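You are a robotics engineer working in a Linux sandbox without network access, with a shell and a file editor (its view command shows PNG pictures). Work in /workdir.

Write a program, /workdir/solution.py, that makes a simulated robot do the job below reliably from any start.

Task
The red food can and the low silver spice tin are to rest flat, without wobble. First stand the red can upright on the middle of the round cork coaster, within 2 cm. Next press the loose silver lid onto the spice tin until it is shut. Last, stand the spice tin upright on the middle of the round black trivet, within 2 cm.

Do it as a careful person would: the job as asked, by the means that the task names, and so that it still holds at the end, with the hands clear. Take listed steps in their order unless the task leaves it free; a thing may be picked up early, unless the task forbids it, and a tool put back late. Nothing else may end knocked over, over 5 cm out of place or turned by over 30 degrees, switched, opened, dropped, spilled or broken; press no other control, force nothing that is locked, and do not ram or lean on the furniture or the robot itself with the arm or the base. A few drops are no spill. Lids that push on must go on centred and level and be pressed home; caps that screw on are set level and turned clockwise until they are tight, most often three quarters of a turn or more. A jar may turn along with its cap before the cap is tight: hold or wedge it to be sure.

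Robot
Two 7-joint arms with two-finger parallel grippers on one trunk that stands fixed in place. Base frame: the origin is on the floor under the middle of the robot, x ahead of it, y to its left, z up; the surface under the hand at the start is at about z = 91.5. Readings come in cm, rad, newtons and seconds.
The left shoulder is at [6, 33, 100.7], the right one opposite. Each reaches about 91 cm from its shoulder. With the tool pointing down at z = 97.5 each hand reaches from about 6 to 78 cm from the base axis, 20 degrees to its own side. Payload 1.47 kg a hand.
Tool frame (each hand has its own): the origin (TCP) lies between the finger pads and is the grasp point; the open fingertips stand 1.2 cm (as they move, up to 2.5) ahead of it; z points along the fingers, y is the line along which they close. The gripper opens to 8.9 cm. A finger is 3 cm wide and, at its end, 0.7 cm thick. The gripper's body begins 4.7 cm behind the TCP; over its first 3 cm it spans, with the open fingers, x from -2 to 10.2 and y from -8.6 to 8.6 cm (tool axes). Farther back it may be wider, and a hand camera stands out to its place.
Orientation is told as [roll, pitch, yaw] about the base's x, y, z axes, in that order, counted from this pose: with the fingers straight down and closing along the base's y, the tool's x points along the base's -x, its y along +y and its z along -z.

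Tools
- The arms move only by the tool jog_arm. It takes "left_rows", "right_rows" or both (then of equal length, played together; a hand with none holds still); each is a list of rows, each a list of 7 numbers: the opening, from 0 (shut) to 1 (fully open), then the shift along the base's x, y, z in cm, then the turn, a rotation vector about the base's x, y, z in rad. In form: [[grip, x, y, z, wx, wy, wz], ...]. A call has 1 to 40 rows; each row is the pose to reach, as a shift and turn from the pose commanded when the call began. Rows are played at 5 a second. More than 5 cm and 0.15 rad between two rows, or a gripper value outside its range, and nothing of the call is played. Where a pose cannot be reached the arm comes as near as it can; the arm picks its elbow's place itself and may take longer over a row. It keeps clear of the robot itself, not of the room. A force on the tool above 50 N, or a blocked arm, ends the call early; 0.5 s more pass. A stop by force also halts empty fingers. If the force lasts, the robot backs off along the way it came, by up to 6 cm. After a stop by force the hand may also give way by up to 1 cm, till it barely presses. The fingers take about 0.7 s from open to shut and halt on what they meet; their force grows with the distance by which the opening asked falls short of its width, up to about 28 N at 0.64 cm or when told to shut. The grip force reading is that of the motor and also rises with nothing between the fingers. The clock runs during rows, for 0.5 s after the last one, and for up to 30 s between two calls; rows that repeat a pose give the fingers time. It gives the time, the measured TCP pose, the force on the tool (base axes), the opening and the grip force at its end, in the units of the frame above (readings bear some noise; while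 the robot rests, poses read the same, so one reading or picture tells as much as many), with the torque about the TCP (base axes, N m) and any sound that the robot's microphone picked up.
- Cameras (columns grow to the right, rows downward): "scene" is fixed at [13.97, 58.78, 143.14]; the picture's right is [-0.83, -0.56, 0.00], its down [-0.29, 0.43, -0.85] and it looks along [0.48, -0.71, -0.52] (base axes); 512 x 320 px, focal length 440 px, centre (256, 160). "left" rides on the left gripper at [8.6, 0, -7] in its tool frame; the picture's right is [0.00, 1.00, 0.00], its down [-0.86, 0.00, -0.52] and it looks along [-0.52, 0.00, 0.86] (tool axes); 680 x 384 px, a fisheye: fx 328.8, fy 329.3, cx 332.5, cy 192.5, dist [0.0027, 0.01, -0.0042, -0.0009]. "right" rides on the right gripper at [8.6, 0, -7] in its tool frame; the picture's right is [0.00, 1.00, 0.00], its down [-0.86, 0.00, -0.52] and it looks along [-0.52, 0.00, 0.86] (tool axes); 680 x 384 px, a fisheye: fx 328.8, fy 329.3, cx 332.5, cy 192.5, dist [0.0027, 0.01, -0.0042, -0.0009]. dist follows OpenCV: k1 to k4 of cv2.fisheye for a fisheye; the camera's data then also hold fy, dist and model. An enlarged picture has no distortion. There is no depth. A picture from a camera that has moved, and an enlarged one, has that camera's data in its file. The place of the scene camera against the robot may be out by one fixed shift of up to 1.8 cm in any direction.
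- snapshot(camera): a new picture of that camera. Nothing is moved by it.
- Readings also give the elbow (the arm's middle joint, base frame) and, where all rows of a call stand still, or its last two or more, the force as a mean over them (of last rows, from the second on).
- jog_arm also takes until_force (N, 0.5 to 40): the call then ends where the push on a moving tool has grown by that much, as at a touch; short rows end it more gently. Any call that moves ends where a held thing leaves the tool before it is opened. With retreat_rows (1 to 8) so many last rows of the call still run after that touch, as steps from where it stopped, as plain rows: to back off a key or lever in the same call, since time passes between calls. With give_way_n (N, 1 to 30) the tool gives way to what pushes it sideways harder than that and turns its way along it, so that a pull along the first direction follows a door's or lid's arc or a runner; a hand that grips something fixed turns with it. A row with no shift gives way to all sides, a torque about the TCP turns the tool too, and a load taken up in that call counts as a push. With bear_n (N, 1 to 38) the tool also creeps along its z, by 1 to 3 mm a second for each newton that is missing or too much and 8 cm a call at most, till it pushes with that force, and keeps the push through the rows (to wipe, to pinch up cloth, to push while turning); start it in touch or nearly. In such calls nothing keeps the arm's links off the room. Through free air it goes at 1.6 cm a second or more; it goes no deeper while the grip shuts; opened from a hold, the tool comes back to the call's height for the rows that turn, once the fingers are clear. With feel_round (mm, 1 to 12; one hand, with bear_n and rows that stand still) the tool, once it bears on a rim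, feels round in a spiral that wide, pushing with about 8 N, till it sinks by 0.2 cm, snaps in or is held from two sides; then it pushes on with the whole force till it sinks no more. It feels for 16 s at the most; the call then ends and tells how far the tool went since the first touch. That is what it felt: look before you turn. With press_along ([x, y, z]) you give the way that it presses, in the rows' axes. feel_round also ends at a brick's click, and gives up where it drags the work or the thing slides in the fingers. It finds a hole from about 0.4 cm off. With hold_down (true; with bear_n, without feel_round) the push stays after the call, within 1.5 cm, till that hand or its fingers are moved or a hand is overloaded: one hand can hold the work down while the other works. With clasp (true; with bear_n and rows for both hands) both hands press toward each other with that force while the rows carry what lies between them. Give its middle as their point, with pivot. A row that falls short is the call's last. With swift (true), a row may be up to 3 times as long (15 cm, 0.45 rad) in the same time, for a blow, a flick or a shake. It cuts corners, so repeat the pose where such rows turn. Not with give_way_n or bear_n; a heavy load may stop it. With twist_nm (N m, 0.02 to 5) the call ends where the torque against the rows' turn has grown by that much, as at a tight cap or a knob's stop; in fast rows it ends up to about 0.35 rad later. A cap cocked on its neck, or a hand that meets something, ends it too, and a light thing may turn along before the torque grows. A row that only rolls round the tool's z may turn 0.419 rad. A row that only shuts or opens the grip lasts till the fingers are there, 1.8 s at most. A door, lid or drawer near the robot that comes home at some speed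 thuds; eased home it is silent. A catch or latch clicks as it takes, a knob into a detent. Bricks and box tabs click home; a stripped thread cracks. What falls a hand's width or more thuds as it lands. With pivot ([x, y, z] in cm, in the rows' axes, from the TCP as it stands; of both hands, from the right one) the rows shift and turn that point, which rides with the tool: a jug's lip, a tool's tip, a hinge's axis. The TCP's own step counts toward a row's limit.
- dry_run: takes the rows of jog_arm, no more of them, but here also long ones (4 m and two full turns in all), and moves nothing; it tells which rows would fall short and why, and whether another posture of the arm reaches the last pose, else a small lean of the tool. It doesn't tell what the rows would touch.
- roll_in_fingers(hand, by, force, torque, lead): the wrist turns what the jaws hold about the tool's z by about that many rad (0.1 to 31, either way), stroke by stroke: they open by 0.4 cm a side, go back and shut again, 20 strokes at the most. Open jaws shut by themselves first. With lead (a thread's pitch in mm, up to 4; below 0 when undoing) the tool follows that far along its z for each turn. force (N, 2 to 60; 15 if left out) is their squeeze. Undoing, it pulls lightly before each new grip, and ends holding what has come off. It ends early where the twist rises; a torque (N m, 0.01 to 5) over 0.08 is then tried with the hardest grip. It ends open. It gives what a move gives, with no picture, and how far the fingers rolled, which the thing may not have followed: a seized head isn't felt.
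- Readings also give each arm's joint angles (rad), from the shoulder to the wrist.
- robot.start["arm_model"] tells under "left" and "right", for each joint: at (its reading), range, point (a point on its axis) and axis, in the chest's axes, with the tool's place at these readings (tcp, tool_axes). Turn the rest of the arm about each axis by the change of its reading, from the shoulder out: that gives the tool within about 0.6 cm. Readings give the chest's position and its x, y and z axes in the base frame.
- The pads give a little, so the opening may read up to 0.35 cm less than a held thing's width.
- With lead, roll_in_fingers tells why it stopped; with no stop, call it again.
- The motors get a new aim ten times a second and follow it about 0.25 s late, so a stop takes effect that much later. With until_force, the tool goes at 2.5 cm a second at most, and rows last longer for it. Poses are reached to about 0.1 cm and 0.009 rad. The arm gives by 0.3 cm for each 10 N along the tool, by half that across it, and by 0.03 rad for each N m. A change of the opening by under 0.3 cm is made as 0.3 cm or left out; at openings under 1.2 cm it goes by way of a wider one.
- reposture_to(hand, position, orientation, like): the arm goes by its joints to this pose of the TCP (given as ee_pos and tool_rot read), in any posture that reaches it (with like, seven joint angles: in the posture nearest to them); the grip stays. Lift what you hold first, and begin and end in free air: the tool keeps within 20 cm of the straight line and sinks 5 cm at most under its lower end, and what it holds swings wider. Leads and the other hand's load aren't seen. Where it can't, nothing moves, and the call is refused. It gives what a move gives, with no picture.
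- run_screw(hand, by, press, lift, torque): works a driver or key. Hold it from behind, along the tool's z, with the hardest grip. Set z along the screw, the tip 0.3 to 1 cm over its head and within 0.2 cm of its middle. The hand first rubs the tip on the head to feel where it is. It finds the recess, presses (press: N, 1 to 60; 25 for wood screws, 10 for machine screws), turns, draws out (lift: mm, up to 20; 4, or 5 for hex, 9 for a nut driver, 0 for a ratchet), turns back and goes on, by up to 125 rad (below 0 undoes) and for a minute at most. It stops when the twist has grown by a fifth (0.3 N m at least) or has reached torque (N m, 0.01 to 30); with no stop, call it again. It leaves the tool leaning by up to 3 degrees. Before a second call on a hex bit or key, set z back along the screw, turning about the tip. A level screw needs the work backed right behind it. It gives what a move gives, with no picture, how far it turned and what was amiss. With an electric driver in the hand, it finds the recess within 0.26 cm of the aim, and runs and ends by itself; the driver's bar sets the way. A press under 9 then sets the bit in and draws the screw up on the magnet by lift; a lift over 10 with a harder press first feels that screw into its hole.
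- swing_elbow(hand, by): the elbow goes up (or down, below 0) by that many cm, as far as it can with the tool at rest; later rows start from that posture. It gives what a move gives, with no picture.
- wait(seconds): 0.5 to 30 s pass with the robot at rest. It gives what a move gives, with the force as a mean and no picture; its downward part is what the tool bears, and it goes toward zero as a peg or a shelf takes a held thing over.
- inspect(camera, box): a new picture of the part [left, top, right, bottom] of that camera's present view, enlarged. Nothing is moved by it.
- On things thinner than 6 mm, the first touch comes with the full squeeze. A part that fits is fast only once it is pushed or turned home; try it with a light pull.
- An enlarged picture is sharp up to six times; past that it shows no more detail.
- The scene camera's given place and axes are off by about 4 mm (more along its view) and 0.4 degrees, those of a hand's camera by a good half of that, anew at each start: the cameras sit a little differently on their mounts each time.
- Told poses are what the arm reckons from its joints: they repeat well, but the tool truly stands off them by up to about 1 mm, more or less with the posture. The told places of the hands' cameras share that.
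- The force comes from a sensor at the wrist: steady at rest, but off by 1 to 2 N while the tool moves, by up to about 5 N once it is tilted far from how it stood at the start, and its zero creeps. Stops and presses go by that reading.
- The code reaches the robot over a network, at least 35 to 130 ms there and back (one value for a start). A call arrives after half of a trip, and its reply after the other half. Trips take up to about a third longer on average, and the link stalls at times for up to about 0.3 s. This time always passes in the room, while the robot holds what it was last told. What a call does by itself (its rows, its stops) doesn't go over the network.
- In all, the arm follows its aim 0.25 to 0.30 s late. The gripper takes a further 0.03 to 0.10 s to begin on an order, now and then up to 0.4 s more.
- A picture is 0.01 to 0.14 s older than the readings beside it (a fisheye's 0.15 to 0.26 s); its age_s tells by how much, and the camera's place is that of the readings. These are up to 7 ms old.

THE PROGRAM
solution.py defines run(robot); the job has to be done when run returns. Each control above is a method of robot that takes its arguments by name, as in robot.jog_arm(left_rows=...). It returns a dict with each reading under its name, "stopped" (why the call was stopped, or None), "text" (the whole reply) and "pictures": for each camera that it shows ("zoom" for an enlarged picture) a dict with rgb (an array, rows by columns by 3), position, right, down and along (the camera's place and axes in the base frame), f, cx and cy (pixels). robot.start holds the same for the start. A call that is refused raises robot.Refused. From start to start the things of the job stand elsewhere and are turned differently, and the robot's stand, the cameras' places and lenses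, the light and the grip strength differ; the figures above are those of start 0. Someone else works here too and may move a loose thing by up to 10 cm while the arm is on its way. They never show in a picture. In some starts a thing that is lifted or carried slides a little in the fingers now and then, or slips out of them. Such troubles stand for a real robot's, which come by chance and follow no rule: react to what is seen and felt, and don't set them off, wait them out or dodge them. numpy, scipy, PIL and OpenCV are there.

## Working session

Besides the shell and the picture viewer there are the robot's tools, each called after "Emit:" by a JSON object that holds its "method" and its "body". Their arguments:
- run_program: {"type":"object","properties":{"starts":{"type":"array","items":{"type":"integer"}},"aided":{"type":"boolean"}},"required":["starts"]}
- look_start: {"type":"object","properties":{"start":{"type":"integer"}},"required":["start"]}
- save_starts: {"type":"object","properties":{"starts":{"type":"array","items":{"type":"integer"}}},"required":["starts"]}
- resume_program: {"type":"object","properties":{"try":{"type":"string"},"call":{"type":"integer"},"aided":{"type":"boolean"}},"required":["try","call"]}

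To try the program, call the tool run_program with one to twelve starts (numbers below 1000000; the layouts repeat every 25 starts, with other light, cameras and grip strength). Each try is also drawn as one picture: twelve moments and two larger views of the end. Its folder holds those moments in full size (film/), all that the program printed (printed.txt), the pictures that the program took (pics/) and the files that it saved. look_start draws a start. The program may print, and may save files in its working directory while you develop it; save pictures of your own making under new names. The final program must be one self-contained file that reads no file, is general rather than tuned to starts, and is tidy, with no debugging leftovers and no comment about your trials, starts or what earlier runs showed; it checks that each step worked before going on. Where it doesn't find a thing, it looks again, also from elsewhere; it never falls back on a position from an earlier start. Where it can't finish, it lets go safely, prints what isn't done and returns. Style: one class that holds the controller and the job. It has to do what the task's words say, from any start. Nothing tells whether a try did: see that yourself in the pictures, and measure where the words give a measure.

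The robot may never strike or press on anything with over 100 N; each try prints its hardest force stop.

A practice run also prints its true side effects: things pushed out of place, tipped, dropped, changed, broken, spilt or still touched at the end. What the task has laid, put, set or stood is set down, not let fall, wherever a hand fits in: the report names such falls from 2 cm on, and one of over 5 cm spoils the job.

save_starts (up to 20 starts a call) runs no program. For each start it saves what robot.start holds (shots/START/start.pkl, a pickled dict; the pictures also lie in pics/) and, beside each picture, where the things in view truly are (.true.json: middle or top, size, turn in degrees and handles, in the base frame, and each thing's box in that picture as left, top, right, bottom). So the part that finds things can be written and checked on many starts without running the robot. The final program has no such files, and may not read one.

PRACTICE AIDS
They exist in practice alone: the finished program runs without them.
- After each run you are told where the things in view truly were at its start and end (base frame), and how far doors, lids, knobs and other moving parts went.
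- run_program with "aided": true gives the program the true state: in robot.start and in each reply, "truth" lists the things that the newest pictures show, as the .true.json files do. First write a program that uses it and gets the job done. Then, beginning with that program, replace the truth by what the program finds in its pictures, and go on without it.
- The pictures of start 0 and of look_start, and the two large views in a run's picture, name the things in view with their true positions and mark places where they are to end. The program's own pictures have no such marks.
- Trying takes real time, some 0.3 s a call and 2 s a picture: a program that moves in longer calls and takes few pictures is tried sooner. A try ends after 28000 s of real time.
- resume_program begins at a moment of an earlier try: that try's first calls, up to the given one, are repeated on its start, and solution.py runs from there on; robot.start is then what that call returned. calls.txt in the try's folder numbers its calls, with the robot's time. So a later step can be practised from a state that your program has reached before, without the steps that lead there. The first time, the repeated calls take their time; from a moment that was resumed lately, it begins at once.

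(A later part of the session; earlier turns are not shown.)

View /workdir/v/fin_a.png

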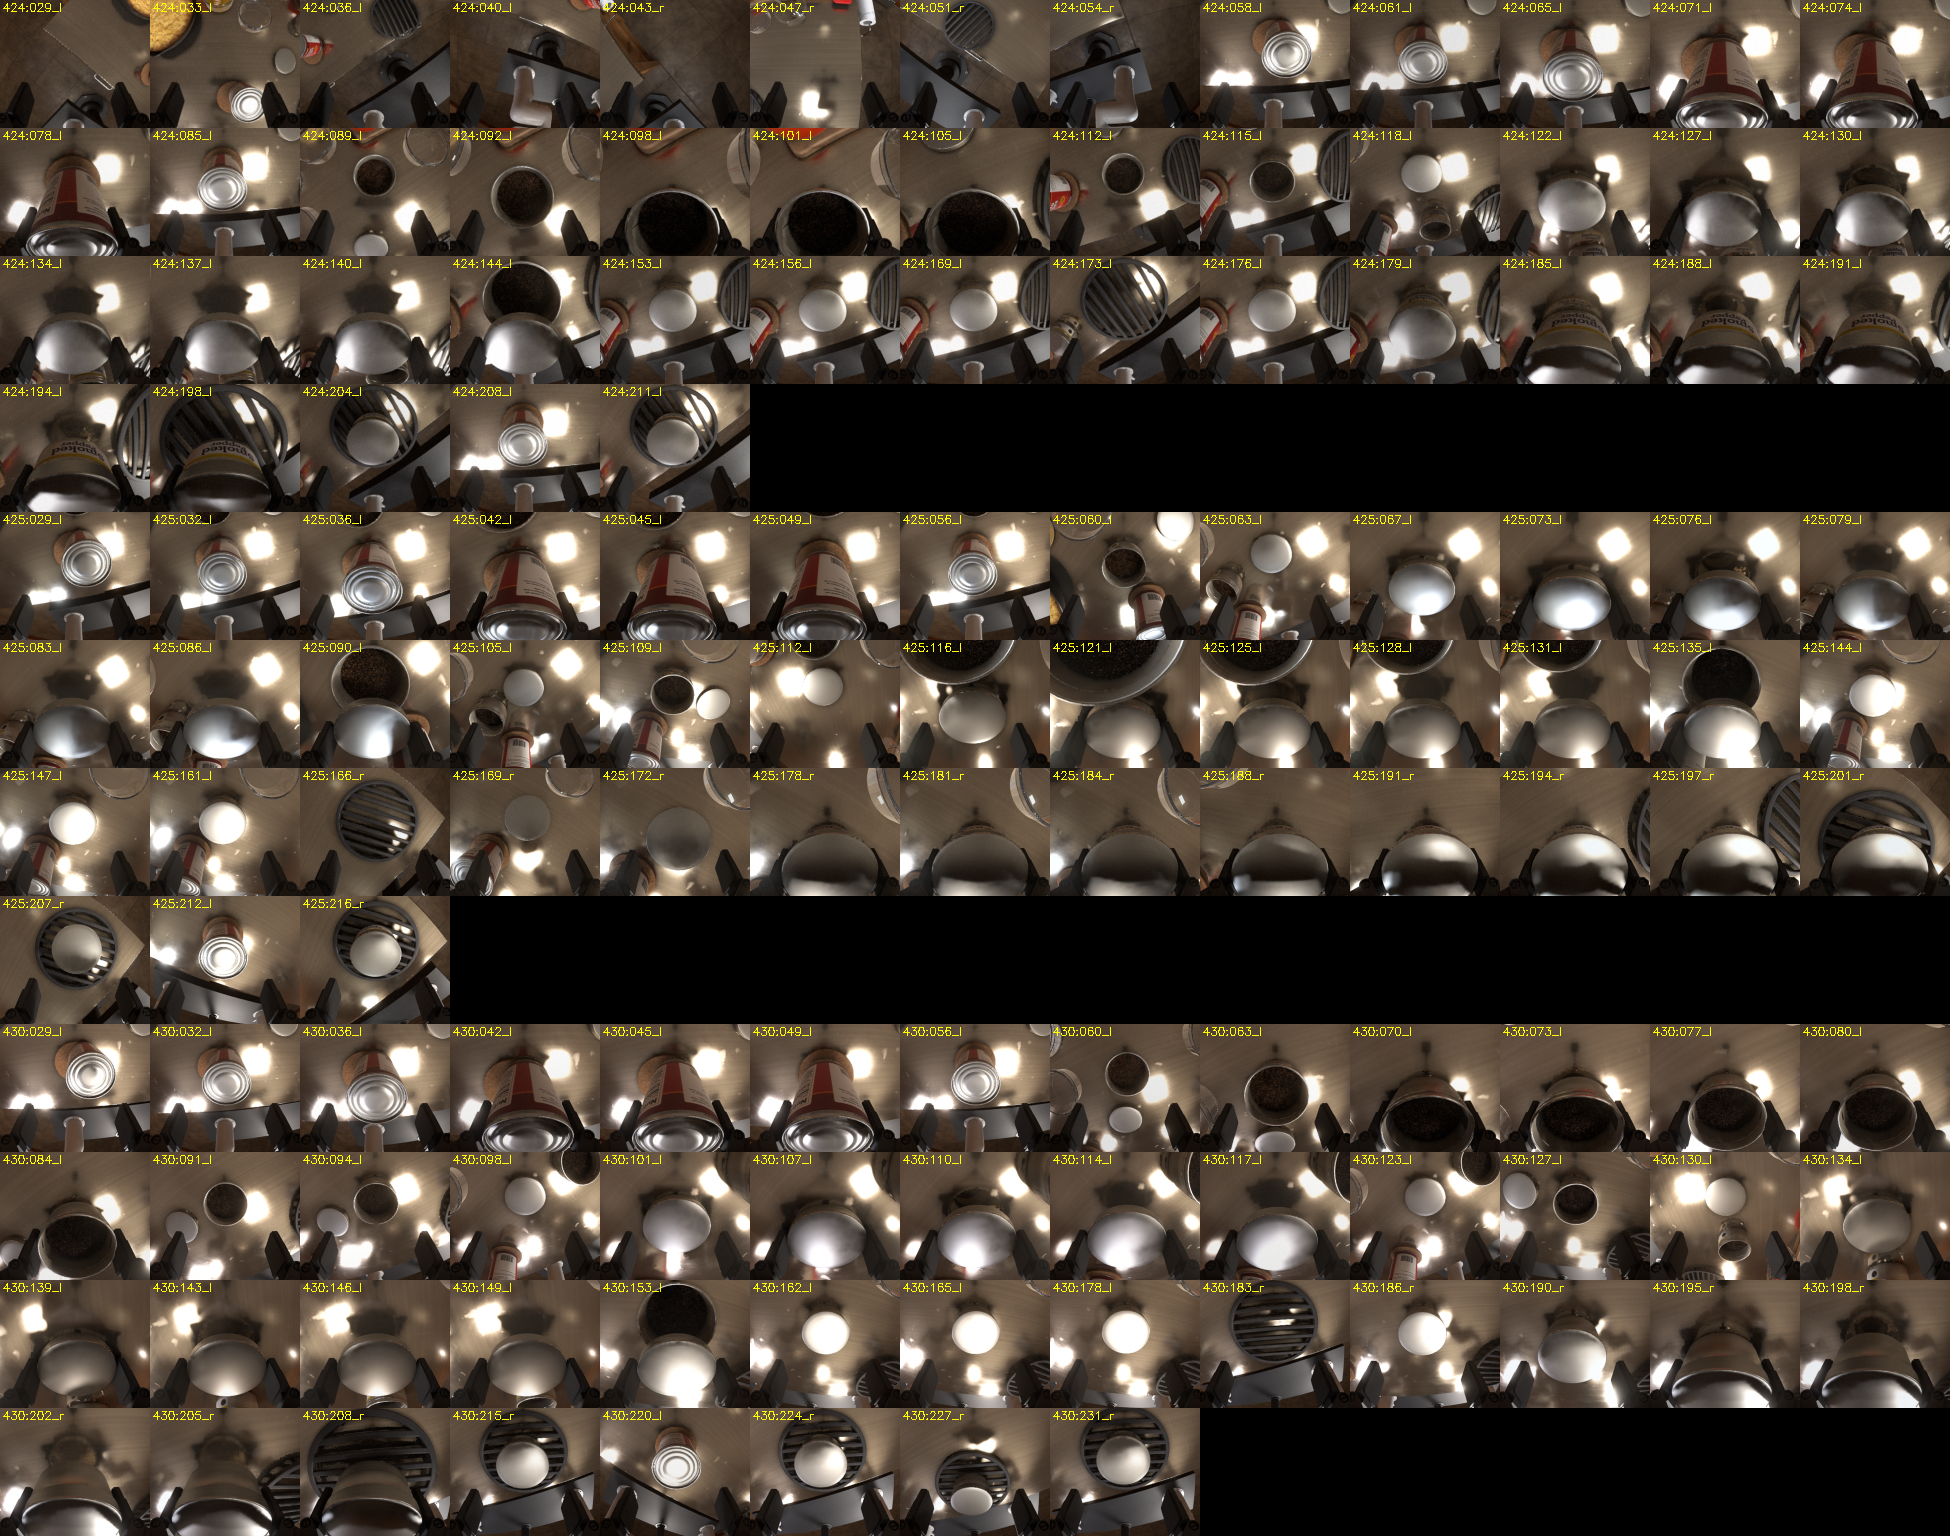

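View /workdir/v/fin_b.png

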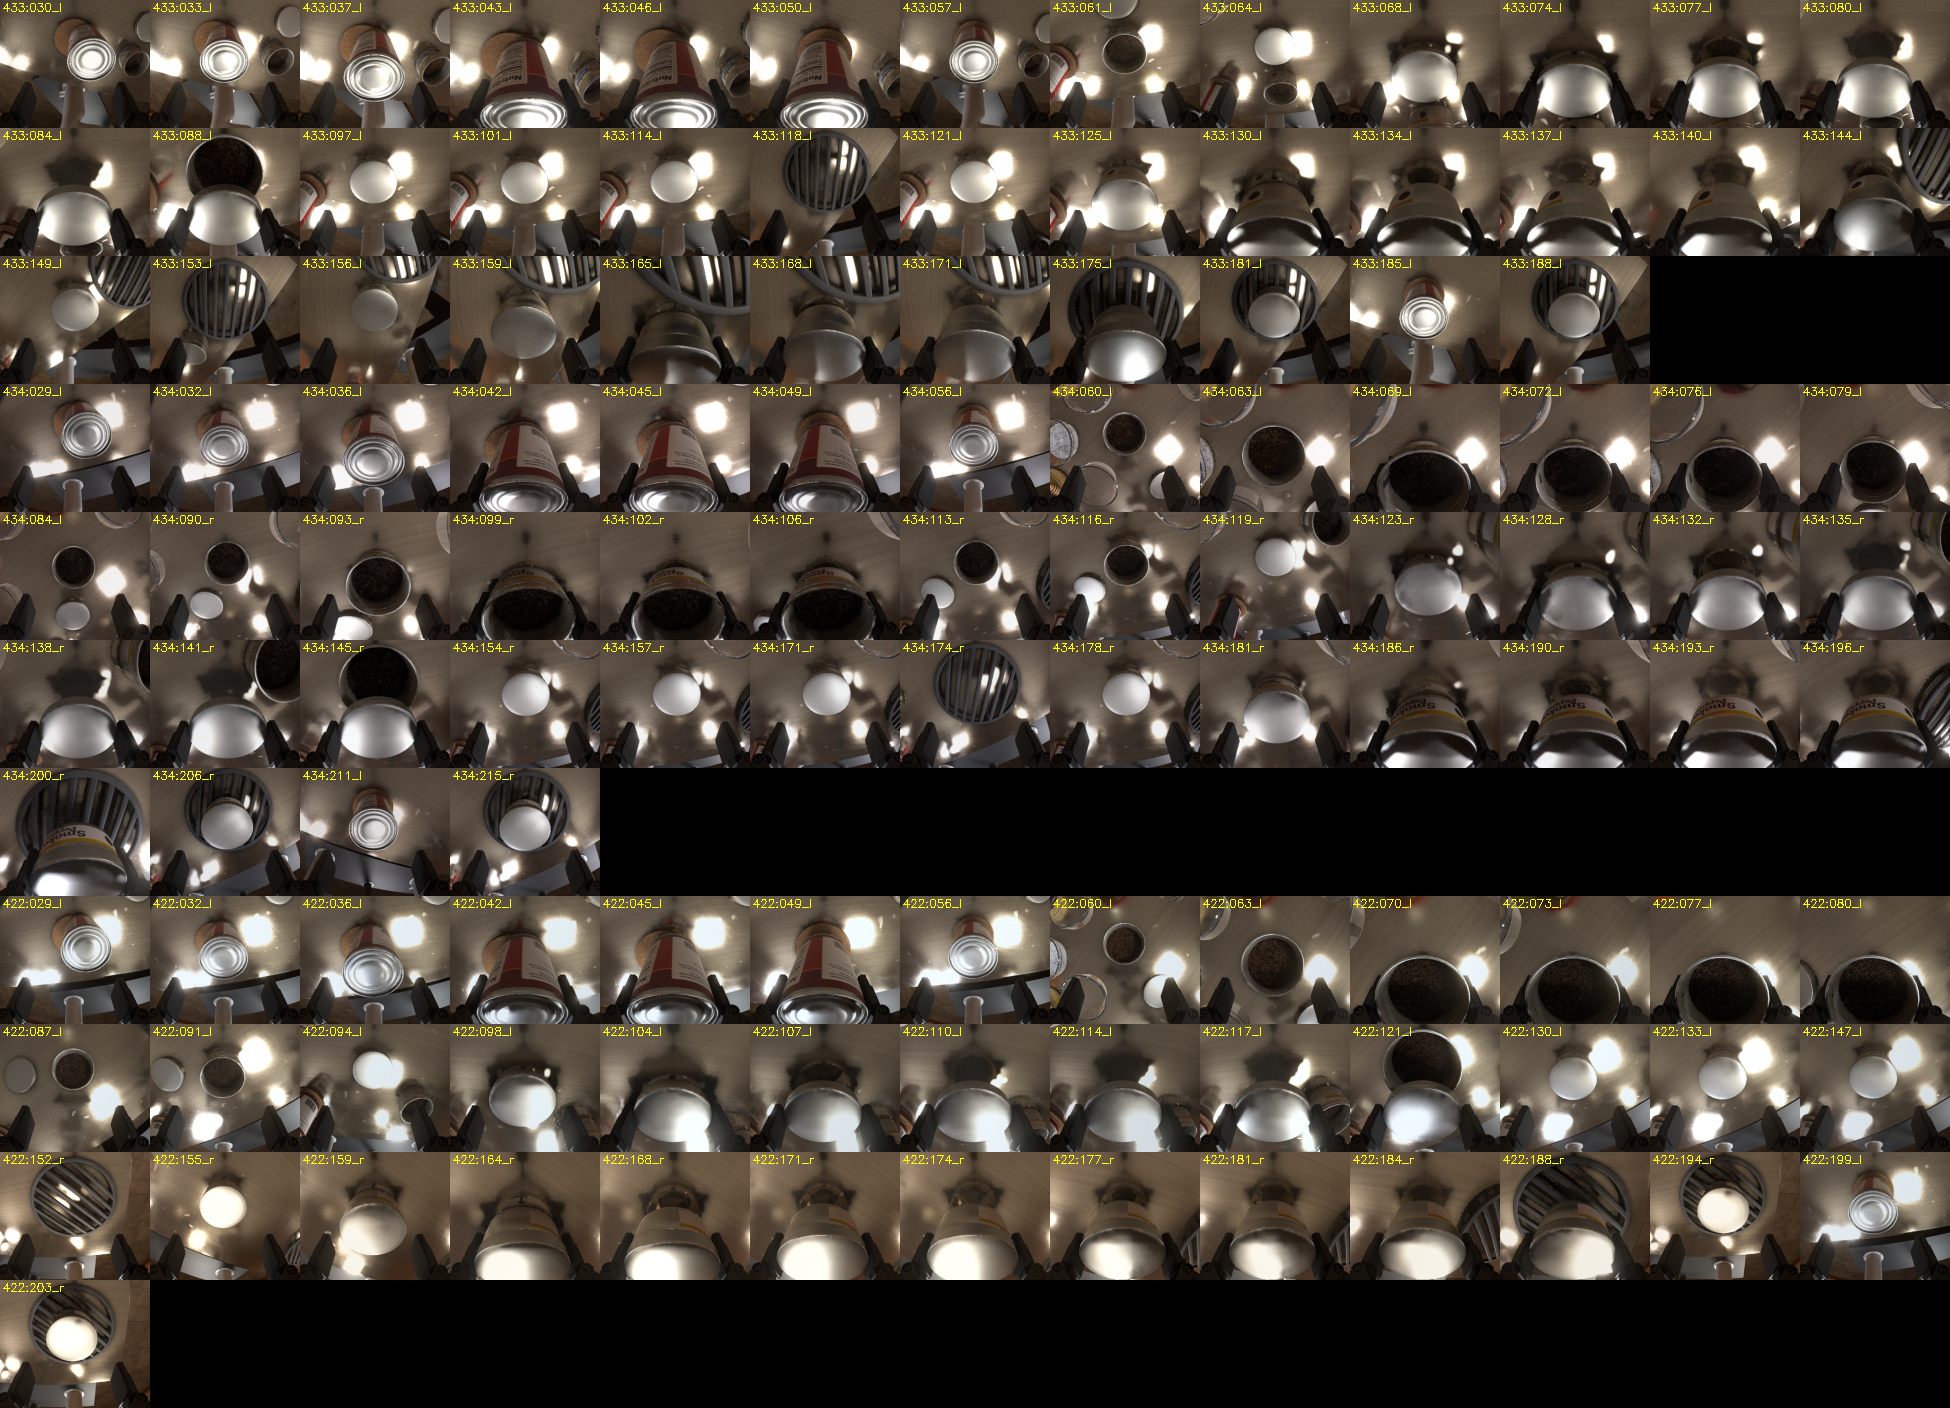

